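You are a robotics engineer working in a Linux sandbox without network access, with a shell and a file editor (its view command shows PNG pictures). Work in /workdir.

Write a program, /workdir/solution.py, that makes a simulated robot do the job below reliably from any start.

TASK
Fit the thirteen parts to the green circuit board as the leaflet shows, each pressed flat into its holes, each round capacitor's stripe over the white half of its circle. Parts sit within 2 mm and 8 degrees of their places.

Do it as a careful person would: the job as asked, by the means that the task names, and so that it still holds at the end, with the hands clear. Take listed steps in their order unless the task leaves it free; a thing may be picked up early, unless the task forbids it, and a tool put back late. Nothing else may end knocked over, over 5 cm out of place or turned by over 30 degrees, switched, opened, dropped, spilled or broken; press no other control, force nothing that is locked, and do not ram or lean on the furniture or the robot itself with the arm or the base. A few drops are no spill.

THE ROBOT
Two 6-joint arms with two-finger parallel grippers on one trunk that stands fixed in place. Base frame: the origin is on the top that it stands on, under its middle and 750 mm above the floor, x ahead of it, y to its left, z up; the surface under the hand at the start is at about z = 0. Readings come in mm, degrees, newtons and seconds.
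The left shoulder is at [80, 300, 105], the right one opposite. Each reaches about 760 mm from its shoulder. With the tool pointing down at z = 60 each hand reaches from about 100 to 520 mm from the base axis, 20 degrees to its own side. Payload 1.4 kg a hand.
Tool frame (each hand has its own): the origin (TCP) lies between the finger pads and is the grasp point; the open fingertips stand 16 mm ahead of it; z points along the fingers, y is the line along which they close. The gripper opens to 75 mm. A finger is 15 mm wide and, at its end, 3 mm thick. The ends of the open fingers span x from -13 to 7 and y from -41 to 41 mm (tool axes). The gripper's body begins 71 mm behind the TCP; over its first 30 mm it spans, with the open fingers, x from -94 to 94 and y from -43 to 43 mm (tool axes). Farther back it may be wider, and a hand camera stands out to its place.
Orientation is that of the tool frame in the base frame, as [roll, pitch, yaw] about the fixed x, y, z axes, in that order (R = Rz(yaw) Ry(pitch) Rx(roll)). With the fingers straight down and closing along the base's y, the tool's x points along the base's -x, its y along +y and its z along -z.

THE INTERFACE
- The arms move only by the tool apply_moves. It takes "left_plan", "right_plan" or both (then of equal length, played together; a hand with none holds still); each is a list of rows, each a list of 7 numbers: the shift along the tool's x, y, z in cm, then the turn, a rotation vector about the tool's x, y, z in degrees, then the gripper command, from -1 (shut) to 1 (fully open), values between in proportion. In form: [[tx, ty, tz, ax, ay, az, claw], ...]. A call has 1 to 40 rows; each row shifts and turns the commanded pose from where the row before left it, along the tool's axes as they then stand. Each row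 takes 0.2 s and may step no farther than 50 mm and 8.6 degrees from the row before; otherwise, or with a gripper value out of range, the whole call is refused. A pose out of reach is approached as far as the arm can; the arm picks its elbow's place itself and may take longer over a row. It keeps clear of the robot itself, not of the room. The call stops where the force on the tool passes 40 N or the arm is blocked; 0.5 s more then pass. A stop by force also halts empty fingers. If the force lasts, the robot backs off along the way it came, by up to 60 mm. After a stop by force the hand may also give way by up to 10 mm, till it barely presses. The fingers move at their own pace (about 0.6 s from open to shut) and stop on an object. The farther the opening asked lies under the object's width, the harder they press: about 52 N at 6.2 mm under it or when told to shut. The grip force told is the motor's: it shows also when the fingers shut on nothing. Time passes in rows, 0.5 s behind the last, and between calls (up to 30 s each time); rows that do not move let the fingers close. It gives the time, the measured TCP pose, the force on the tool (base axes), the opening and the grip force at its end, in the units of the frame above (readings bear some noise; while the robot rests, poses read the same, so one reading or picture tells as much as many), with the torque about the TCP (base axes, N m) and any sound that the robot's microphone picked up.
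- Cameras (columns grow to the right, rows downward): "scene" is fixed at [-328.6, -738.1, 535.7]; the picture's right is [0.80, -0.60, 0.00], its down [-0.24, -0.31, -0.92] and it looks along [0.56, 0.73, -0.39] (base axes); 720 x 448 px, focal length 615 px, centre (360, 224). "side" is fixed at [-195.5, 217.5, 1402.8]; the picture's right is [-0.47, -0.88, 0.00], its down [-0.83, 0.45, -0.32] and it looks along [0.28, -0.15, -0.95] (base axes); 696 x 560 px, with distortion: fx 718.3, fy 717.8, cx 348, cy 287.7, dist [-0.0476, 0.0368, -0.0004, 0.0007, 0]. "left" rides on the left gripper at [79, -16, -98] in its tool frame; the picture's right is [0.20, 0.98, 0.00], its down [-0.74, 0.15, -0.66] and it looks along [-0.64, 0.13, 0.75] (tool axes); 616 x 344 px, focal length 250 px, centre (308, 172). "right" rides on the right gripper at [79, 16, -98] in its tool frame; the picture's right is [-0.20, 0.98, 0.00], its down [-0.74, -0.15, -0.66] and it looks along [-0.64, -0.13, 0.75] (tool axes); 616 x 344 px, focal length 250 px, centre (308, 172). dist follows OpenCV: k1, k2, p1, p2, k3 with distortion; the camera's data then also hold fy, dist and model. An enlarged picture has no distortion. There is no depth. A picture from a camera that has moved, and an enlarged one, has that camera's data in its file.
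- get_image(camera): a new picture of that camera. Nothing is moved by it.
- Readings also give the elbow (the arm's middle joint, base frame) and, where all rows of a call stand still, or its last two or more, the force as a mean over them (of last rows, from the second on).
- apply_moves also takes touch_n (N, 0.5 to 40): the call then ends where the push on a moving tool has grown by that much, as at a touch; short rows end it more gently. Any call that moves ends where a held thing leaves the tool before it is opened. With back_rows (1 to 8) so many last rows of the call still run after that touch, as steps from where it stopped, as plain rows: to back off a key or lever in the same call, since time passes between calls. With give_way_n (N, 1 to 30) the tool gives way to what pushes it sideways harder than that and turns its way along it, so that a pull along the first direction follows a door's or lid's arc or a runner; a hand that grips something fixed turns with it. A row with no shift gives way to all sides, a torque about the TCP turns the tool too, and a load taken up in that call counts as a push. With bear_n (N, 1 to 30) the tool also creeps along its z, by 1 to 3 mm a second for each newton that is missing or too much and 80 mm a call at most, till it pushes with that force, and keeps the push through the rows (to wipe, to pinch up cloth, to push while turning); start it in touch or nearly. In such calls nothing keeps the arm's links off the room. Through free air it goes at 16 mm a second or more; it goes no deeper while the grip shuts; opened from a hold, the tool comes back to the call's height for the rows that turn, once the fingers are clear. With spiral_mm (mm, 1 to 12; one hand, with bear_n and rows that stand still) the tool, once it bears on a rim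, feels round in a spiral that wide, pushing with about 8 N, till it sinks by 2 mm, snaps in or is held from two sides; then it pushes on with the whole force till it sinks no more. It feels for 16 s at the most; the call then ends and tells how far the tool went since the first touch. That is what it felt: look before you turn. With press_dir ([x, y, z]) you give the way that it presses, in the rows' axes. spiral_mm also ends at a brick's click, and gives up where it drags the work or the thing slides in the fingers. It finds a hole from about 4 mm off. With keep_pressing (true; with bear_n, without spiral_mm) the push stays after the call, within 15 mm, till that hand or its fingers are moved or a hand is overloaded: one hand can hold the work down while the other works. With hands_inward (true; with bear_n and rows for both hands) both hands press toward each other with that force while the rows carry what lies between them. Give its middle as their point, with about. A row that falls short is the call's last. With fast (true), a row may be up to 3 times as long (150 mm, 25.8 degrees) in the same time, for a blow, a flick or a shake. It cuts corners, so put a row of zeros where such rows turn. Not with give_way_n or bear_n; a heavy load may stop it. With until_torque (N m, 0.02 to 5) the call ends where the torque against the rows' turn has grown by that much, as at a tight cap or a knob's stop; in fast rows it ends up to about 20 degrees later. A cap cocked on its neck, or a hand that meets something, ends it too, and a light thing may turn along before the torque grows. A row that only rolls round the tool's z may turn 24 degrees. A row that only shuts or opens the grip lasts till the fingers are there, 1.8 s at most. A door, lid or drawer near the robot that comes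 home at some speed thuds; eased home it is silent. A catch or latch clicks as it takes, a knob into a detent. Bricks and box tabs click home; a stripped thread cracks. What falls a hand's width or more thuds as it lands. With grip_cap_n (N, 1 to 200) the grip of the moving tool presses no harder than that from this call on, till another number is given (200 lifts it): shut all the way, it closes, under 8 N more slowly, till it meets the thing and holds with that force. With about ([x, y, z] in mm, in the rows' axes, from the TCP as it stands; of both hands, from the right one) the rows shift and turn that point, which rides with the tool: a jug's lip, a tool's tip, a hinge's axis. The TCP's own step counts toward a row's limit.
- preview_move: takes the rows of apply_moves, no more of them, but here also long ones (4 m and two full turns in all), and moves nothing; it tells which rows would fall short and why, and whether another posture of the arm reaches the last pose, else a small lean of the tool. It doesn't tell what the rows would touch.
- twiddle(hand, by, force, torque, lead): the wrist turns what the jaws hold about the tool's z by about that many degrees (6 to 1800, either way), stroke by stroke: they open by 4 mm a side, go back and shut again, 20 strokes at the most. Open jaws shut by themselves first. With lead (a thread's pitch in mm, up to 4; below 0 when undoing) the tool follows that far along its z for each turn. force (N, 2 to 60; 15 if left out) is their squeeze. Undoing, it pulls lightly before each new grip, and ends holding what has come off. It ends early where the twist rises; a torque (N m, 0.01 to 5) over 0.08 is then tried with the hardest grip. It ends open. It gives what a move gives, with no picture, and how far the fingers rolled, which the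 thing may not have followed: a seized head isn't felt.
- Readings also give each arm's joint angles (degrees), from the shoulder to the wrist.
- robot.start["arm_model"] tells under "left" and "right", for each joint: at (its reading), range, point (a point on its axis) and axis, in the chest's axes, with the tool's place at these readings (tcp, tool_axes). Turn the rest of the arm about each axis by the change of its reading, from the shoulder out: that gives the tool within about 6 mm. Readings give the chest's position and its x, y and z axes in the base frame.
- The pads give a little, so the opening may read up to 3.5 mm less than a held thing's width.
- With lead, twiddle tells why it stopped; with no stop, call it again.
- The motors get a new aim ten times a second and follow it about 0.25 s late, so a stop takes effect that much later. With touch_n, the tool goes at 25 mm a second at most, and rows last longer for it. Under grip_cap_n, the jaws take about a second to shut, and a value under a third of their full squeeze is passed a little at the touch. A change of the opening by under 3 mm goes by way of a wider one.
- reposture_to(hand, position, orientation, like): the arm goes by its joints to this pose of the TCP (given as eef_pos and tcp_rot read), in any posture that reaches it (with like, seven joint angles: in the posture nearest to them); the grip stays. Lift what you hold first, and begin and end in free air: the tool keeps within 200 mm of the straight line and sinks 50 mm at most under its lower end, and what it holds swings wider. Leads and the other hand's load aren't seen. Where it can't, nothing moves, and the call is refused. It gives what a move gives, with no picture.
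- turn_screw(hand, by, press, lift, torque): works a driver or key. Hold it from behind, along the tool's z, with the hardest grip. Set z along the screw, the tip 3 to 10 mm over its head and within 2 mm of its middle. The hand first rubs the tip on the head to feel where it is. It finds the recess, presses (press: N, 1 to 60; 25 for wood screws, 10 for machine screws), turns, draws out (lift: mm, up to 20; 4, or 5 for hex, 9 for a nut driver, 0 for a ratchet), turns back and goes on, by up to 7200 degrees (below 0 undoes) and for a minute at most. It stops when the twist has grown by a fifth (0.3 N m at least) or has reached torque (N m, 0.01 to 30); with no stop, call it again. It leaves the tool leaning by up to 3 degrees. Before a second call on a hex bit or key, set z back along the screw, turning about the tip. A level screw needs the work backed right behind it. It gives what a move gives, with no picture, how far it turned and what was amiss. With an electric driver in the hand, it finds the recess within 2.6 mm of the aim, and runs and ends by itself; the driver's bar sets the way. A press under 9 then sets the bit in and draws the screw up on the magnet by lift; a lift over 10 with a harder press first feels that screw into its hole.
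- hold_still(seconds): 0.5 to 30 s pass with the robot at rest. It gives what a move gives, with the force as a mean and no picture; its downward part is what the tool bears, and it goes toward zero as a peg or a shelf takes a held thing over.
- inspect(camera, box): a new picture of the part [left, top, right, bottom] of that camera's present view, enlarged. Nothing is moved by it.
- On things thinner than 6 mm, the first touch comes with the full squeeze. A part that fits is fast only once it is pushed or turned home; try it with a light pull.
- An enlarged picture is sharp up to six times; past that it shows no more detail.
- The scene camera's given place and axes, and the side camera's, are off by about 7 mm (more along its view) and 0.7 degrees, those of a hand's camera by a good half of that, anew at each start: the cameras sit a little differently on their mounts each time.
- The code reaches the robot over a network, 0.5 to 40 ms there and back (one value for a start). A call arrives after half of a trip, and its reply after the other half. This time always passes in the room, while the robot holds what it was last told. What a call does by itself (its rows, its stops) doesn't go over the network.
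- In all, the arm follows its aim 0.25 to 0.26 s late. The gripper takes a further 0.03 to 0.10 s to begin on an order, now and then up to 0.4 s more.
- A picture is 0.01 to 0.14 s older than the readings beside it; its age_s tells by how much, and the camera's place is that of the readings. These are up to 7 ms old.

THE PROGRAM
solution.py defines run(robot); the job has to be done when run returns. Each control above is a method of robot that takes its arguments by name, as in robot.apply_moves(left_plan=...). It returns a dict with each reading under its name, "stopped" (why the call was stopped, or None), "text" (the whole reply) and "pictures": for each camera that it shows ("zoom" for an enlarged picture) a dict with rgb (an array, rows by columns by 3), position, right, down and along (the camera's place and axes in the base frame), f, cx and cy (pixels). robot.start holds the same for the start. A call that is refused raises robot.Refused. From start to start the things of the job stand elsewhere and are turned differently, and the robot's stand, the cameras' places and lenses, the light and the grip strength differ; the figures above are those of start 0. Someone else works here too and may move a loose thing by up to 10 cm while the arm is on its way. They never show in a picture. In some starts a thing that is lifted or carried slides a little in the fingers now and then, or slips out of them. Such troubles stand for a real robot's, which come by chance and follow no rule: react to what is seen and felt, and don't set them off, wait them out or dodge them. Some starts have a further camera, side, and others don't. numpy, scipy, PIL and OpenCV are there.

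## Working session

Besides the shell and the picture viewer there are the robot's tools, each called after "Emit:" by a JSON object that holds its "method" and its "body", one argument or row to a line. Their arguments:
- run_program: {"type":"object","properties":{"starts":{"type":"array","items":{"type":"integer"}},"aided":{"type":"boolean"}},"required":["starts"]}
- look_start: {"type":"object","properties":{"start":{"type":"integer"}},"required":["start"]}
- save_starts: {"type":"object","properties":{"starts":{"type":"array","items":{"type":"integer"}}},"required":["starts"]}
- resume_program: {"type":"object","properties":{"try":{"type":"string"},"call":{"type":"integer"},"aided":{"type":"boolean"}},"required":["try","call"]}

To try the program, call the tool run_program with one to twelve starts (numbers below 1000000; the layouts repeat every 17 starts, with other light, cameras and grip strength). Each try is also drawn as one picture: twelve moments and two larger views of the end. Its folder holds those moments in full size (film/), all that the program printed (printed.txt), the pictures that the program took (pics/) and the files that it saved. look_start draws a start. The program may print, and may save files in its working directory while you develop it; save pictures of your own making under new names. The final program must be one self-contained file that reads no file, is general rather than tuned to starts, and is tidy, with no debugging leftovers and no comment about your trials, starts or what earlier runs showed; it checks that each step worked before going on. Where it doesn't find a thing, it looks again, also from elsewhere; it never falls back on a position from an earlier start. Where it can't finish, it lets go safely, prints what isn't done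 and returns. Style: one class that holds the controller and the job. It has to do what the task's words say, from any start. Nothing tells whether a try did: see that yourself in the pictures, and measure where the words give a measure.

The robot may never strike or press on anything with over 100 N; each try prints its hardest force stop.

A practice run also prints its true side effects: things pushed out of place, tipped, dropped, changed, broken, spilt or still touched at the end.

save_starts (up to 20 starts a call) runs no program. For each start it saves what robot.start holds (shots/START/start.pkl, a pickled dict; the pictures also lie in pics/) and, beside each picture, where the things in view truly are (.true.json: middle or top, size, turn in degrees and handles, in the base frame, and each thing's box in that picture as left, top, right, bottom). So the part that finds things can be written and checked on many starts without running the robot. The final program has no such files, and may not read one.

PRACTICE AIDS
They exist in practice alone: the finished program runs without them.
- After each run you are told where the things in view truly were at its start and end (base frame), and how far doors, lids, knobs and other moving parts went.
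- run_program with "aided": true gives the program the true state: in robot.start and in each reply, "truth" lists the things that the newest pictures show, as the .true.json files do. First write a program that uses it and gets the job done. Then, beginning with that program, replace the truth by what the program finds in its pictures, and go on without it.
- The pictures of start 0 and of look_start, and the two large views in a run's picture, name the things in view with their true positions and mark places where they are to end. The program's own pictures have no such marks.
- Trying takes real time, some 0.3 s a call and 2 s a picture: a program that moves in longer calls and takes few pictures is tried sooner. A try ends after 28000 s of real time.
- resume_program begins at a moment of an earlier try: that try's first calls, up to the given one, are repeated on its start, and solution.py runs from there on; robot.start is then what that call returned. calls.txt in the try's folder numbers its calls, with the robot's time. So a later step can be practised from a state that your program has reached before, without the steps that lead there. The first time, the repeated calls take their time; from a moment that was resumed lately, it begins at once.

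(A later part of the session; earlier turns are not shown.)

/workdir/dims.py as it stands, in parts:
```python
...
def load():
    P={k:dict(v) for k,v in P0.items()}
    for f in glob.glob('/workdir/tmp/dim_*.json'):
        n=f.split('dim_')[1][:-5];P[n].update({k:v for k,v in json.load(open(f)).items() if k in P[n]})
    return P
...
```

Emit:
{"method": "run_program", "body": {
  "starts": [252,253,254,255,256,257,258,259,260,261,262,267],
  "aided": false
}}

```text
start 252: the program ran to its end; ended at 1807 s after 1353 calls; force stops 0; side effects: none; picture: runs/042_start252/film.png
truly, at the start (base frame, mm): black mains inlet middle [241.0, 196.0, 8.0], turned -8.0 degrees; yellow film capacitor middle [52.0, 99.0, 5.0], turned -138.0 degrees; blue varistor middle [435.0, 61.0, 4.0], turned -84.0 degrees; mains choke middle [298.0, 214.0, 14.0], turned -12.0 degrees; large black capacitor middle [164.0, 38.0, 18.0], turned -58.0 degrees; silver heat sink middle [266.0, 40.0, 21.0], turned 62.0 degrees; yellow transformer middle [76.0, -108.0, 17.0], turned -136.0 degrees; black heat sink middle [231.0, -302.0, 18.0], turned 0.0 degrees; green terminal block middle [127.0, -499.0, 6.0], turned 164.0 degrees; copper rod coil middle [272.0, -372.0, 23.0], turned 18.0 degrees; small green capacitor middle [165.0, -271.0, 6.0], turned -180.0 degrees; small green capacitor middle [147.0, -201.0, 6.0], turned 48.0 degrees; small green capacitor middle [149.0, -132.0, 6.0], turned 121.0 degrees; small spares box middle [448.0, 327.0, 51.0], turned -88.0 degrees; small spares box middle [451.0, 263.0, 51.0], turned -92.0 degrees; small spares box middle [445.0, 327.0, 17.0], turned -90.0 degrees
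truly, at the end (base frame, mm): black mains inlet middle [251.0, -72.0, 27.0], turned -90.0 degrees; yellow film capacitor middle [297.0, -76.0, 29.0], turned 89.0 degrees; blue varistor middle [297.0, -106.0, 30.0], turned 89.0 degrees; mains choke middle [251.0, -108.0, 31.0], turned -90.0 degrees; large black capacitor middle [251.0, -148.0, 36.0], turned -90.0 degrees; silver heat sink middle [302.0, -146.0, 36.0], turned -89.0 degrees; yellow transformer middle [275.0, -193.0, 35.0], turned -90.0 degrees; black heat sink middle [306.0, -232.0, 36.0], turned -90.0 degrees; green terminal block middle [301.0, -270.0, 27.0], turned -90.0 degrees; copper rod coil middle [269.0, -260.0, 31.0], turned 89.0 degrees; small green capacitor middle [269.0, -231.0, 32.0], turned -88.0 degrees; small green capacitor middle [241.0, -231.0, 32.0], turned -90.0 degrees; small green capacitor middle [241.0, -260.0, 32.0], turned -90.0 degrees; yellow-label adapter lead middle [249.0, -681.0, 4.0]; yellow-label wall adapter middle [346.0, -654.0, 13.0], turned -94.0 degrees; small spares box middle [445.0, 391.0, 51.0], turned -89.0 degrees
946 s: the left fingers did not get to their place
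1116 s: the left fingers missed the small capacitor
All parts are fitted.

start 253: the program ran to its end; ended at 1743 s after 1367 calls; force stops 0; side effects: none; picture: runs/042_start253/film.png
truly, at the start (base frame, mm): black mains inlet middle [379.0, 374.0, 8.0], turned -127.0 degrees; yellow film capacitor middle [347.0, 468.0, 5.0], turned 1.0 degrees; blue varistor middle [170.0, 389.0, 4.0], turned -60.0 degrees; mains choke middle [119.0, 193.0, 14.0], turned -133.0 degrees; large black capacitor middle [150.0, 146.0, 18.0], turned -3.0 degrees; silver heat sink middle [180.0, 94.0, 7.0], turned 156.0 degrees; yellow transformer middle [339.0, 233.0, 27.0], turned 180.0 degrees; black heat sink middle [426.0, -286.0, 7.0], turned -90.0 degrees; green terminal block middle [495.0, -226.0, 6.0], turned 13.0 degrees; copper rod coil middle [149.0, -234.0, 7.0], turned 0.0 degrees; small green capacitor middle [273.0, -120.0, 6.0], turned 122.0 degrees; small green capacitor middle [124.0, -69.0, 6.0], turned -156.0 degrees; small green capacitor middle [113.0, 47.0, 6.0], turned -114.0 degrees; small spares box middle [448.0, 335.0, 51.0], turned -90.0 degrees; small spares box middle [445.0, 335.0, 17.0], turned -92.0 degrees; small spares box middle [445.0, 399.0, 51.0], turned -91.0 degrees
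truly, at the end (base frame, mm): black mains inlet middle [251.0, 128.0, 27.0], turned -90.0 degrees; yellow film capacitor middle [297.0, 124.0, 29.0], turned 89.0 degrees; blue varistor middle [297.0, 94.0, 30.0], turned -90.0 degrees; mains choke middle [251.0, 92.0, 31.0], turned 89.0 degrees; large black capacitor middle [251.0, 52.0, 36.0], turned -90.0 degrees; silver heat sink middle [302.0, 54.0, 36.0], turned -91.0 degrees; yellow transformer middle [275.0, 7.0, 35.0], turned -90.0 degrees; black heat sink middle [306.0, -32.0, 36.0], turned -90.0 degrees; green terminal block middle [301.0, -70.0, 27.0], turned -90.0 degrees; copper rod coil middle [269.0, -60.0, 31.0], turned -91.0 degrees; small green capacitor middle [269.0, -31.0, 32.0], turned -89.0 degrees; small green capacitor middle [241.0, -31.0, 32.0], turned -92.0 degrees; small green capacitor middle [241.0, -60.0, 32.0], turned -90.0 degrees; yellow-label adapter lead middle [249.0, -481.0, 4.0]; yellow-label wall adapter middle [346.0, -454.0, 13.0], turned -94.0 degrees; red-label wall adapter middle [346.0, -589.0, 13.0], turned -87.0 degrees
All parts are fitted.

start 254: the program ran to its end; ended at 1950 s after 1466 calls; force stops 0; side effects: none; picture: runs/042_start254/film.png
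truly, at the start (base frame, mm): black mains inlet middle [99.0, 682.0, 8.0], turned 103.0 degrees; yellow film capacitor middle [295.0, 766.0, 14.0], turned -83.0 degrees; blue varistor middle [201.0, 784.0, 4.0], turned -97.0 degrees; mains choke middle [35.0, 740.0, 14.0], turned -11.0 degrees; large black capacitor middle [258.0, 839.0, 18.0], turned 159.0 degrees; silver heat sink middle [161.0, 543.0, 7.0], turned 44.0 degrees; yellow transformer middle [145.0, 467.0, 17.0], turned 91.0 degrees; black heat sink middle [290.0, 52.0, 7.0], turned -168.0 degrees; green terminal block middle [365.0, 299.0, 10.0], turned -176.0 degrees; copper rod coil middle [408.0, 159.0, 7.0], turned -170.0 degrees; small green capacitor middle [215.0, 204.0, 20.0], turned -2.0 degrees; small green capacitor middle [418.0, 46.0, 6.0], turned 161.0 degrees; small green capacitor middle [42.0, 157.0, 6.0], turned 151.0 degrees; red-label wall adapter middle [346.0, -189.0, 13.0], turned -87.0 degrees; leaflet middle [508.0, 470.0, 133.0], turned -91.0 degrees; yellow-ring barrel plug middle [352.0, -113.0, 6.0], turned -94.0 degrees
truly, at the end (base frame, mm): black mains inlet middle [251.0, 528.0, 27.0], turned -90.0 degrees; yellow film capacitor middle [297.0, 524.0, 29.0], turned -89.0 degrees; blue varistor middle [297.0, 494.0, 30.0], turned -90.0 degrees; mains choke middle [251.0, 492.0, 31.0], turned 90.0 degrees; large black capacitor middle [251.0, 452.0, 36.0], turned -89.0 degrees; silver heat sink middle [302.0, 454.0, 36.0], turned -89.0 degrees; yellow transformer middle [275.0, 407.0, 35.0], turned -91.0 degrees; black heat sink middle [306.0, 368.0, 36.0], turned -90.0 degrees; green terminal block middle [301.0, 330.0, 27.0], turned -90.0 degrees; copper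 rod coil middle [269.0, 340.0, 31.0], turned 91.0 degrees; small green capacitor middle [269.0, 369.0, 32.0], turned -87.0 degrees; small green capacitor middle [241.0, 369.0, 32.0], turned -89.0 degrees; small green capacitor middle [241.0, 340.0, 32.0], turned -89.0 degrees; leaflet middle [508.0, 470.0, 133.0], turned -91.0 degrees; small spares box middle [448.0, 735.0, 51.0], turned -90.0 degrees; small spares box middle [445.0, 735.0, 17.0], turned -92.0 degrees
1179 s: no free way for the right arm
1235 s: no free way for the left arm
All parts are fitted.

start 255: the program ran to its end; ended at 2440 s after 1864 calls; force stops 0; side effects: none; picture: runs/042_start255/film.png
truly, at the start (base frame, mm): black mains inlet middle [102.0, 91.0, 8.0], turned -80.0 degrees; yellow film capacitor middle [99.0, 155.0, 5.0], turned -158.0 degrees; blue varistor middle [369.0, -25.0, 4.0], turned -114.0 degrees; mains choke middle [331.0, 337.0, 14.0], turned -103.0 degrees; large black capacitor middle [173.0, 55.0, 18.0], turned -27.0 degrees; silver heat sink middle [112.0, 9.0, 7.0], turned 173.0 degrees; yellow transformer middle [338.0, 73.0, 21.0], turned 179.0 degrees; black heat sink middle [177.0, -85.0, 7.0], turned 135.0 degrees; green terminal block middle [201.0, -139.0, 8.0], turned 62.0 degrees; copper rod coil middle [345.0, -215.0, 7.0], turned -133.0 degrees; small green capacitor middle [374.0, -186.0, 6.0], turned -131.0 degrees; small green capacitor middle [412.0, -289.0, 6.0], turned 53.0 degrees; small green capacitor middle [421.0, -360.0, 6.0], turned 65.0 degrees; small spares box middle [445.0, 299.0, 51.0], turned -91.0 degrees; small spares box middle [448.0, 235.0, 51.0], turned -90.0 degrees; small spares box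 middle [451.0, 363.0, 51.0], turned -92.0 degrees
truly, at the end (base frame, mm): black mains inlet middle [251.0, 28.0, 27.0], turned -90.0 degrees; yellow film capacitor middle [297.0, 24.0, 29.0], turned 90.0 degrees; blue varistor middle [297.0, -6.0, 30.0], turned 90.0 degrees; mains choke middle [251.0, -8.0, 31.0], turned -90.0 degrees; large black capacitor middle [251.0, -48.0, 36.0], turned -90.0 degrees; silver heat sink middle [302.0, -46.0, 36.0], turned -89.0 degrees; yellow transformer middle [275.0, -93.0, 35.0], turned -90.0 degrees; black heat sink middle [306.0, -132.0, 36.0], turned -90.0 degrees; green terminal block middle [301.0, -170.0, 27.0], turned -91.0 degrees; copper rod coil middle [269.0, -160.0, 31.0], turned -91.0 degrees; small green capacitor middle [269.0, -131.0, 32.0], turned -89.0 degrees; small green capacitor middle [241.0, -131.0, 32.0], turned -90.0 degrees; small green capacitor middle [241.0, -160.0, 32.0], turned -89.0 degrees; yellow-label adapter lead middle [249.0, -581.0, 4.0]; yellow-label wall adapter middle [346.0, -554.0, 13.0], turned -94.0 degrees; yellow-ring barrel plug middle [352.0, -613.0, 6.0], turned -94.0 degrees
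474 s: no hand can take the inlet
831 s: the right fingers did not get to their place
902 s: the coil doesn't show in the left hand
1198 s: the coil did not go into its holes
1611 s: the small capacitor has left the left fingers
1690 s: the right fingers did not get to their place
1832 s: the transformer has left the left fingers
2002 s: the large capacitor is not where it was
All parts are fitted.

start 256: the program ran to its end; ended at 1946 s after 1526 calls; force stops 0; side effects: none; picture: runs/042_start256/film.png
truly, at the start (base frame, mm): black mains inlet middle [130.0, 220.0, 8.0], turned 17.0 degrees; yellow film capacitor middle [289.0, 259.0, 19.0], turned -145.0 degrees; blue varistor middle [118.0, 167.0, 4.0], turned -98.0 degrees; mains choke middle [231.0, 442.0, 14.0], turned 34.0 degrees; large black capacitor middle [334.0, 457.0, 18.0], turned 60.0 degrees; silver heat sink middle [373.0, 77.0, 7.0], turned -52.0 degrees; yellow transformer middle [149.0, 113.0, 17.0], turned -10.0 degrees; black heat sink middle [403.0, -250.0, 7.0], turned -84.0 degrees; green terminal block middle [360.0, -43.0, 6.0], turned 132.0 degrees; copper rod coil middle [145.0, -212.0, 7.0], turned 174.0 degrees; small green capacitor middle [106.0, -6.0, 6.0], turned 156.0 degrees; small green capacitor middle [318.0, -106.0, 6.0], turned 75.0 degrees; small green capacitor middle [157.0, -9.0, 6.0], turned -99.0 degrees; small spares box middle [448.0, 335.0, 51.0], turned -90.0 degrees; small spares box middle [445.0, 335.0, 17.0], turned -92.0 degrees; small spares box middle [445.0, 399.0, 51.0], turned -91.0 degrees
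truly, at the end (base frame, mm): black mains inlet middle [251.0, 128.0, 27.0], turned -90.0 degrees; yellow film capacitor middle [297.0, 124.0, 29.0], turned -90.0 degrees; blue varistor middle [297.0, 94.0, 30.0], turned -90.0 degrees; mains choke middle [251.0, 92.0, 31.0], turned -90.0 degrees; large black capacitor middle [251.0, 52.0, 36.0], turned -89.0 degrees; silver heat sink middle [302.0, 54.0, 36.0], turned -90.0 degrees; yellow transformer middle [275.0, 7.0, 35.0], turned -90.0 degrees; black heat sink middle [306.0, -32.0, 36.0], turned -90.0 degrees; green terminal block middle [301.0, -70.0, 27.0], turned -90.0 degrees; copper rod coil middle [269.0, -60.0, 31.0], turned 92.0 degrees; small green capacitor middle [241.0, -60.0, 32.0], turned -89.0 degrees; small green capacitor middle [269.0, -31.0, 32.0], turned -90.0 degrees; small green capacitor middle [241.0, -31.0, 32.0], turned -89.0 degrees; yellow-label adapter lead middle [249.0, -481.0, 4.0]; yellow-label wall adapter middle [346.0, -454.0, 13.0], turned -94.0 degrees; red-label wall adapter middle [346.0, -589.0, 13.0], turned -87.0 degrees
1784 s: no free way for the left arm
All parts are fitted.

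start 257: the program ran to its end; ended at 2035 s after 1600 calls; force stops 0; side effects: none; picture: runs/042_start257/film.png
truly, at the start (base frame, mm): black mains inlet middle [175.0, 190.0, 8.0], turned -130.0 degrees; yellow film capacitor middle [149.0, 37.0, 5.0], turned -178.0 degrees; blue varistor middle [339.0, 540.0, 4.0], turned -155.0 degrees; mains choke middle [241.0, 522.0, 14.0], turned 36.0 degrees; large black capacitor middle [167.0, 263.0, 13.0], turned -2.0 degrees; silver heat sink middle [157.0, 340.0, 7.0], turned -118.0 degrees; yellow transformer middle [70.0, 483.0, 17.0], turned -121.0 degrees; black heat sink middle [342.0, -208.0, 10.0], turned 92.0 degrees; green terminal block middle [355.0, -6.0, 6.0], turned 106.0 degrees; copper rod coil middle [188.0, 45.0, 7.0], turned 98.0 degrees; small green capacitor middle [103.0, -79.0, 6.0], turned -171.0 degrees; small green capacitor middle [146.0, -210.0, 6.0], turned -84.0 degrees; small green capacitor middle [260.0, -274.0, 6.0], turned 175.0 degrees; yellow-label wall adapter middle [346.0, -354.0, 13.0], turned -94.0 degrees; leaflet middle [482.0, 157.0, 133.0], turned -90.0 degrees; yellow-ring barrel plug middle [352.0, -413.0, 6.0], turned -94.0 degrees
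truly, at the end (base frame, mm): black mains inlet middle [251.0, 228.0, 27.0], turned -90.0 degrees; yellow film capacitor middle [297.0, 224.0, 29.0], turned -89.0 degrees; blue varistor middle [297.0, 194.0, 30.0], turned -90.0 degrees; mains choke middle [251.0, 192.0, 31.0], turned -90.0 degrees; large black capacitor middle [251.0, 152.0, 36.0], turned -90.0 degrees; silver heat sink middle [302.0, 154.0, 36.0], turned -89.0 degrees; yellow transformer middle [275.0, 107.0, 35.0], turned -90.0 degrees; black heat sink middle [306.0, 68.0, 36.0], turned -90.0 degrees; green terminal block middle [301.0, 30.0, 27.0], turned -90.0 degrees; copper rod coil middle [269.0, 40.0, 31.0], turned 89.0 degrees; small green capacitor middle [269.0, 69.0, 32.0], turned -89.0 degrees; small green capacitor middle [241.0, 69.0, 32.0], turned -92.0 degrees; small green capacitor middle [241.0, 40.0, 32.0], turned -89.0 degrees; red-label wall adapter middle [346.0, -489.0, 13.0], turned -87.0 degrees; yellow-label adapter lead middle [249.0, -381.0, 4.0]; yellow-ring barrel plug middle [352.0, -413.0, 6.0], turned -94.0 degrees
1044 s: the left fingers missed the small capacitor
1257 s: the transformer is not where it was
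All parts are fitted.

start 258: the program ran to its end; ended at 1964 s after 1534 calls; force stops 0; side effects: none; picture: runs/042_start258/film.png
truly, at the start (base frame, mm): black mains inlet middle [222.0, 277.0, 8.0], turned -111.0 degrees; yellow film capacitor middle [374.0, 252.0, 5.0], turned 157.0 degrees; blue varistor middle [313.0, 417.0, 18.0], turned 91.0 degrees; mains choke middle [279.0, 539.0, 14.0], turned 66.0 degrees; large black capacitor middle [140.0, 141.0, 18.0], turned -15.0 degrees; silver heat sink middle [120.0, 429.0, 7.0], turned -154.0 degrees; yellow transformer middle [269.0, 274.0, 20.0], turned 91.0 degrees; black heat sink middle [249.0, -224.0, 7.0], turned 11.0 degrees; green terminal block middle [322.0, -23.0, 6.0], turned -7.0 degrees; copper rod coil middle [143.0, 48.0, 7.0], turned -126.0 degrees; small green capacitor middle [157.0, -245.0, 6.0], turned 165.0 degrees; small green capacitor middle [142.0, -26.0, 6.0], turned 4.0 degrees; small green capacitor middle [383.0, -237.0, 6.0], turned -77.0 degrees; yellow-label wall adapter middle [346.0, -354.0, 13.0], turned -94.0 degrees; small spares box middle [448.0, 435.0, 51.0], turned -90.0 degrees; yellow-ring barrel plug middle [352.0, -413.0, 6.0], turned -94.0 degrees
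truly, at the end (base frame, mm): black mains inlet middle [251.0, 228.0, 27.0], turned -90.0 degrees; yellow film capacitor middle [297.0, 224.0, 29.0], turned -89.0 degrees; blue varistor middle [297.0, 194.0, 30.0], turned -90.0 degrees; mains choke middle [251.0, 192.0, 31.0], turned -90.0 degrees; large black capacitor middle [251.0, 152.0, 36.0], turned -90.0 degrees; silver heat sink middle [302.0, 154.0, 36.0], turned -90.0 degrees; yellow transformer middle [275.0, 107.0, 35.0], turned -90.0 degrees; black heat sink middle [306.0, 68.0, 36.0], turned -91.0 degrees; green terminal block middle [301.0, 30.0, 27.0], turned -90.0 degrees; copper rod coil middle [269.0, 40.0, 31.0], turned -92.0 degrees; small green capacitor middle [241.0, 69.0, 32.0], turned -88.0 degrees; small green capacitor middle [269.0, 69.0, 32.0], turned -89.0 degrees; small green capacitor middle [241.0, 40.0, 32.0], turned -91.0 degrees; red-label wall adapter middle [346.0, -489.0, 13.0], turned -87.0 degrees; yellow-label adapter lead middle [249.0, -381.0, 4.0]; yellow-ring barrel plug middle [352.0, -413.0, 6.0], turned -94.0 degrees
800 s: the film capacitor is not where it was
921 s: the film capacitor doesn't sit well
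929 s: the left fingers missed the film capacitor
All parts are fitted.

start 259: the program ran to its end; ended at 2312 s after 1741 calls; force stops 0; side effects: none; picture: runs/042_start259/film.png
truly, at the start (base frame, mm): black mains inlet middle [82.0, 627.0, 8.0], turned -133.0 degrees; yellow film capacitor middle [320.0, 818.0, 5.0], turned 108.0 degrees; blue varistor middle [145.0, 747.0, 4.0], turned 81.0 degrees; mains choke middle [301.0, 786.0, 12.0], turned 168.0 degrees; large black capacitor middle [87.0, 781.0, 18.0], turned -8.0 degrees; silver heat sink middle [368.0, 567.0, 7.0], turned -48.0 degrees; yellow transformer middle [339.0, 633.0, 27.0], turned 180.0 degrees; black heat sink middle [132.0, 470.0, 7.0], turned 51.0 degrees; green terminal block middle [427.0, 49.0, 6.0], turned 116.0 degrees; copper rod coil middle [185.0, 403.0, 7.0], turned -52.0 degrees; small green capacitor middle [436.0, 191.0, 6.0], turned -18.0 degrees; small green capacitor middle [216.0, 15.0, 6.0], turned -165.0 degrees; red-label wall adapter middle [346.0, -189.0, 13.0], turned -87.0 degrees; yellow-ring barrel plug middle [352.0, -113.0, 6.0], turned -94.0 degrees; burn-in chart middle [609.0, -180.0, 94.0], turned -90.0 degrees; leaflet middle [494.0, 436.0, 133.0], turned -91.0 degrees
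truly, at the end (base frame, mm): black mains inlet middle [251.0, 528.0, 27.0], turned -90.0 degrees; yellow film capacitor middle [297.0, 524.0, 29.0], turned 90.0 degrees; blue varistor middle [297.0, 494.0, 30.0], turned -90.0 degrees; mains choke middle [251.0, 492.0, 31.0], turned -90.0 degrees; large black capacitor middle [251.0, 452.0, 36.0], turned -91.0 degrees; silver heat sink middle [302.0, 454.0, 36.0], turned -90.0 degrees; yellow transformer middle [275.0, 407.0, 35.0], turned -90.0 degrees; black heat sink middle [306.0, 368.0, 36.0], turned -90.0 degrees; green terminal block middle [301.0, 330.0, 27.0], turned -89.0 degrees; copper rod coil middle [269.0, 340.0, 31.0], turned 90.0 degrees; small green capacitor middle [241.0, 340.0, 32.0], turned -89.0 degrees; small green capacitor middle [269.0, 369.0, 32.0], turned -85.0 degrees; small green capacitor middle [241.0, 369.0, 32.0], turned -90.0 degrees; leaflet middle [494.0, 436.0, 133.0], turned -91.0 degrees; small spares box middle [448.0, 735.0, 51.0], turned -90.0 degrees; small spares box middle [445.0, 735.0, 17.0], turned -92.0 degrees
1120 s: the small capacitor doesn't show in the left hand
1607 s: the left fingers missed the small capacitor
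1635 s: the left fingers missed the small capacitor
1664 s: the left fingers missed the small capacitor
1692 s: the left fingers missed the small capacitor
All parts are fitted.

start 260: the program ran to its end; ended at 1643 s after 1261 calls; force stops 0; side effects: none; picture: runs/042_start260/film.png
truly, at the start (base frame, mm): black mains inlet middle [335.0, 479.0, 20.0], turned -173.0 degrees; yellow film capacitor middle [288.0, 328.0, 5.0], turned 91.0 degrees; blue varistor middle [169.0, 265.0, 4.0], turned 117.0 degrees; mains choke middle [195.0, 210.0, 14.0], turned 109.0 degrees; large black capacitor middle [110.0, 399.0, 18.0], turned 30.0 degrees; silver heat sink middle [196.0, 545.0, 7.0], turned -138.0 degrees; yellow transformer middle [133.0, 198.0, 17.0], turned 174.0 degrees; black heat sink middle [386.0, -147.0, 11.0], turned -139.0 degrees; green terminal block middle [153.0, -158.0, 6.0], turned 71.0 degrees; copper rod coil middle [208.0, -166.0, 7.0], turned -86.0 degrees; small green capacitor middle [261.0, -246.0, 6.0], turned -120.0 degrees; small green capacitor middle [218.0, 38.0, 6.0], turned 137.0 degrees; small green capacitor middle [119.0, 90.0, 6.0], turned 12.0 degrees; yellow-label wall adapter middle [346.0, -304.0, 13.0], turned -94.0 degrees; yellow-ring barrel plug middle [352.0, -363.0, 6.0], turned -94.0 degrees; leaflet middle [506.0, 190.0, 133.0], turned -90.0 degrees
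truly, at the end (base frame, mm): black mains inlet middle [251.0, 278.0, 27.0], turned -89.0 degrees; yellow film capacitor middle [297.0, 274.0, 29.0], turned 91.0 degrees; blue varistor middle [297.0, 244.0, 30.0], turned -90.0 degrees; mains choke middle [251.0, 242.0, 31.0], turned 90.0 degrees; large black capacitor middle [251.0, 202.0, 36.0], turned -90.0 degrees; silver heat sink middle [302.0, 204.0, 36.0], turned -90.0 degrees; yellow transformer middle [275.0, 157.0, 35.0], turned -90.0 degrees; black heat sink middle [306.0, 118.0, 36.0], turned -90.0 degrees; green terminal block middle [301.0, 80.0, 27.0], turned -90.0 degrees; copper rod coil middle [269.0, 90.0, 31.0], turned -90.0 degrees; small green capacitor middle [241.0, 90.0, 32.0], turned -89.0 degrees; small green capacitor middle [269.0, 119.0, 32.0], turned -92.0 degrees; small green capacitor middle [241.0, 119.0, 32.0], turned -90.0 degrees; red-label wall adapter middle [346.0, -439.0, 13.0], turned -87.0 degrees; yellow-label adapter lead middle [249.0, -331.0, 4.0]; yellow-ring barrel plug middle [352.0, -363.0, 6.0], turned -94.0 degrees
All parts are fitted.

start 261: the program ran to its end; ended at 2172 s after 1535 calls; force stops 0; side effects: none; picture: runs/042_start261/film.png
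truly, at the start (base frame, mm): black mains inlet middle [229.0, 305.0, 8.0], turned -77.0 degrees; yellow film capacitor middle [36.0, 73.0, 5.0], turned -109.0 degrees; blue varistor middle [372.0, 77.0, 4.0], turned 179.0 degrees; mains choke middle [159.0, -53.0, 14.0], turned -15.0 degrees; large black capacitor middle [101.0, -48.0, 18.0], turned -36.0 degrees; silver heat sink middle [354.0, 308.0, 7.0], turned 69.0 degrees; yellow transformer middle [334.0, 152.0, 27.0], turned -80.0 degrees; black heat sink middle [130.0, -395.0, 7.0], turned 124.0 degrees; green terminal block middle [127.0, 23.0, 6.0], turned 52.0 degrees; copper rod coil middle [134.0, -182.0, 7.0], turned 163.0 degrees; small green capacitor middle [350.0, -10.0, 6.0], turned -148.0 degrees; small green capacitor middle [431.0, -313.0, 6.0], turned -54.0 degrees; small green capacitor middle [115.0, -229.0, 6.0], turned -43.0 degrees; small spares box middle [445.0, 299.0, 51.0], turned -91.0 degrees; small spares box middle [448.0, 235.0, 51.0], turned -90.0 degrees; small spares box middle [451.0, 363.0, 51.0], turned -92.0 degrees
truly, at the end (base frame, mm): black mains inlet middle [251.0, 28.0, 27.0], turned -90.0 degrees; yellow film capacitor middle [297.0, 24.0, 29.0], turned 91.0 degrees; blue varistor middle [297.0, -6.0, 30.0], turned 90.0 degrees; mains choke middle [251.0, -8.0, 31.0], turned -91.0 degrees; large black capacitor middle [251.0, -48.0, 36.0], turned -90.0 degrees; silver heat sink middle [302.0, -46.0, 36.0], turned -90.0 degrees; yellow transformer middle [275.0, -93.0, 35.0], turned -90.0 degrees; black heat sink middle [306.0, -132.0, 36.0], turned -90.0 degrees; green terminal block middle [301.0, -170.0, 27.0], turned -89.0 degrees; copper rod coil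 middle [269.0, -160.0, 31.0], turned 87.0 degrees; small green capacitor middle [269.0, -131.0, 32.0], turned -90.0 degrees; small green capacitor middle [241.0, -160.0, 32.0], turned -94.0 degrees; small green capacitor middle [241.0, -131.0, 32.0], turned -92.0 degrees; yellow-label adapter lead middle [249.0, -581.0, 4.0]; yellow-label wall adapter middle [346.0, -554.0, 13.0], turned -94.0 degrees; yellow-ring barrel plug middle [352.0, -613.0, 6.0], turned -94.0 degrees
668 s: the left arm fell short
All parts are fitted.

start 262: the program ran to its end; ended at 1799 s after 1391 calls; force stops 0; side effects: none; picture: runs/042_start262/film.png
truly, at the start (base frame, mm): black mains inlet middle [88.0, -13.0, 8.0], turned 130.0 degrees; yellow film capacitor middle [145.0, 179.0, 5.0], turned -111.0 degrees; blue varistor middle [38.0, 166.0, 4.0], turned 163.0 degrees; mains choke middle [169.0, 91.0, 14.0], turned 61.0 degrees; large black capacitor middle [128.0, 376.0, 18.0], turned 104.0 degrees; silver heat sink middle [365.0, 147.0, 8.0], turned 55.0 degrees; yellow transformer middle [347.0, 396.0, 17.0], turned -134.0 degrees; black heat sink middle [147.0, -57.0, 7.0], turned -71.0 degrees; green terminal block middle [7.0, -160.0, 6.0], turned 121.0 degrees; copper rod coil middle [296.0, -340.0, 7.0], turned 42.0 degrees; small green capacitor middle [481.0, -214.0, 6.0], turned 95.0 degrees; small green capacitor middle [178.0, -71.0, 6.0], turned -162.0 degrees; small green capacitor middle [186.0, -159.0, 25.0], turned 46.0 degrees; small spares box middle [448.0, 335.0, 51.0], turned -90.0 degrees; small spares box middle [445.0, 335.0, 17.0], turned -92.0 degrees; small spares box middle [445.0, 399.0, 51.0], turned -91.0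 degrees
truly, at the end (base frame, mm): black mains inlet middle [251.0, 128.0, 27.0], turned -90.0 degrees; yellow film capacitor middle [297.0, 124.0, 29.0], turned 90.0 degrees; blue varistor middle [297.0, 94.0, 30.0], turned 89.0 degrees; mains choke middle [251.0, 92.0, 31.0], turned 89.0 degrees; large black capacitor middle [251.0, 52.0, 36.0], turned -89.0 degrees; silver heat sink middle [302.0, 54.0, 36.0], turned -91.0 degrees; yellow transformer middle [275.0, 7.0, 35.0], turned -90.0 degrees; black heat sink middle [306.0, -32.0, 36.0], turned -90.0 degrees; green terminal block middle [301.0, -70.0, 27.0], turned -90.0 degrees; copper rod coil middle [269.0, -60.0, 31.0], turned 92.0 degrees; small green capacitor middle [241.0, -60.0, 32.0], turned -92.0 degrees; small green capacitor middle [269.0, -31.0, 32.0], turned -91.0 degrees; small green capacitor middle [241.0, -31.0, 32.0], turned -91.0 degrees; yellow-label adapter lead middle [249.0, -481.0, 4.0]; yellow-label wall adapter middle [346.0, -454.0, 13.0], turned -94.0 degrees; red-label wall adapter middle [346.0, -589.0, 13.0], turned -87.0 degrees
430 s: no free way for the left arm
430 s: no free way for the left arm
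430 s: no free way for the left arm
1406 s: the left arm fell short
1406 s: no free way for the left arm
1406 s: no free way for the left arm
All parts are fitted.

start 267: the program ran to its end; ended at 1624 s after 1214 calls; force stops 0; side effects: none; picture: runs/042_start267/film.png
truly, at the start (base frame, mm): black mains inlet middle [170.0, 122.0, 8.0], turned 178.0 degrees; yellow film capacitor middle [173.0, 40.0, 5.0], turned 93.0 degrees; blue varistor middle [184.0, 430.0, 4.0], turned -115.0 degrees; mains choke middle [136.0, -38.0, 14.0], turned 25.0 degrees; large black capacitor middle [26.0, 166.0, 18.0], turned -123.0 degrees; silver heat sink middle [305.0, 420.0, 7.0], turned -60.0 degrees; yellow transformer middle [121.0, 190.0, 17.0], turned 51.0 degrees; black heat sink middle [111.0, 74.0, 7.0], turned -7.0 degrees; green terminal block middle [199.0, -62.0, 9.0], turned -67.0 degrees; copper rod coil middle [392.0, -247.0, 7.0], turned -125.0 degrees; small green capacitor middle [188.0, -177.0, 25.0], turned -37.0 degrees; small green capacitor middle [397.0, -317.0, 6.0], turned -179.0 degrees; small green capacitor middle [100.0, -161.0, 6.0], turned -93.0 degrees; small spares box middle [448.0, 335.0, 51.0], turned -90.0 degrees; small spares box middle [445.0, 335.0, 17.0], turned -92.0 degrees; small spares box middle [445.0, 399.0, 51.0], turned -91.0 degrees
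truly, at the end (base frame, mm): black mains inlet middle [251.0, 128.0, 27.0], turned -91.0 degrees; yellow film capacitor middle [297.0, 124.0, 29.0], turned 90.0 degrees; blue varistor middle [297.0, 94.0, 30.0], turned 90.0 degrees; mains choke middle [251.0, 92.0, 31.0], turned -90.0 degrees; large black capacitor middle [251.0, 52.0, 36.0], turned -90.0 degrees; silver heat sink middle [302.0, 54.0, 36.0], turned -90.0 degrees; yellow transformer middle [275.0, 7.0, 35.0], turned -90.0 degrees; black heat sink middle [306.0, -32.0, 36.0], turned -89.0 degrees; green terminal block middle [301.0, -70.0, 27.0], turned -91.0 degrees; copper rod coil middle [269.0, -60.0, 31.0], turned 91.0 degrees; small green capacitor middle [269.0, -31.0, 32.0], turned -89.0 degrees; small green capacitor middle [241.0, -60.0, 32.0], turned -90.0 degrees; small green capacitor middle [241.0, -31.0, 32.0], turned -91.0 degrees; yellow-label adapter lead middle [249.0, -481.0, 4.0]; yellow-label wall adapter middle [346.0, -454.0, 13.0], turned -94.0 degrees; red-label wall adapter middle [346.0, -589.0, 13.0], turned -87.0 degrees
1019 s: no free way for the left arm
1299 s: no free way for the right arm
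All parts are fitted.
```

```bash
cd /workdir; ls runs/042_start259/film; cmp solution.py final_042.py && echo same; python3 - <<'E'
import glob,cv2,numpy as np,json,os
ims=[]
for d in sorted(glob.glob('runs/042_*')):
    fs=sorted(glob.glob(d+'/pics/*_zoom.json'),key=lambda f:int(os.path.basename(f).split('_')[0]))[-26:]
    # the steepest of the last close views that is aimed at the small capacitors
    def key(f):
        j=json.load(open(f));return j['along'][2]
    f=min(fs[8:20],key=key);im=cv2.resize(cv2.imread(f[:-4]+'png'),(530,296));cv2.putText(im,d[-3:],(4,20),0,.7,(0,0,255),2);ims.append(im)
cv2.imwrite('tmp/a.png',np.vstack([np.hstack(ims[i:i+3]) for i in range(0,12,3)]))
E
```

```text
00_0s.png
01_56s.png
02_116s.png
03_217s.png
04_343s.png
05_540s.png
06_791s.png
07_976s.png
08_1207s.png
09_1573s.png
10_1941s.png
11_2312s.png
same
```

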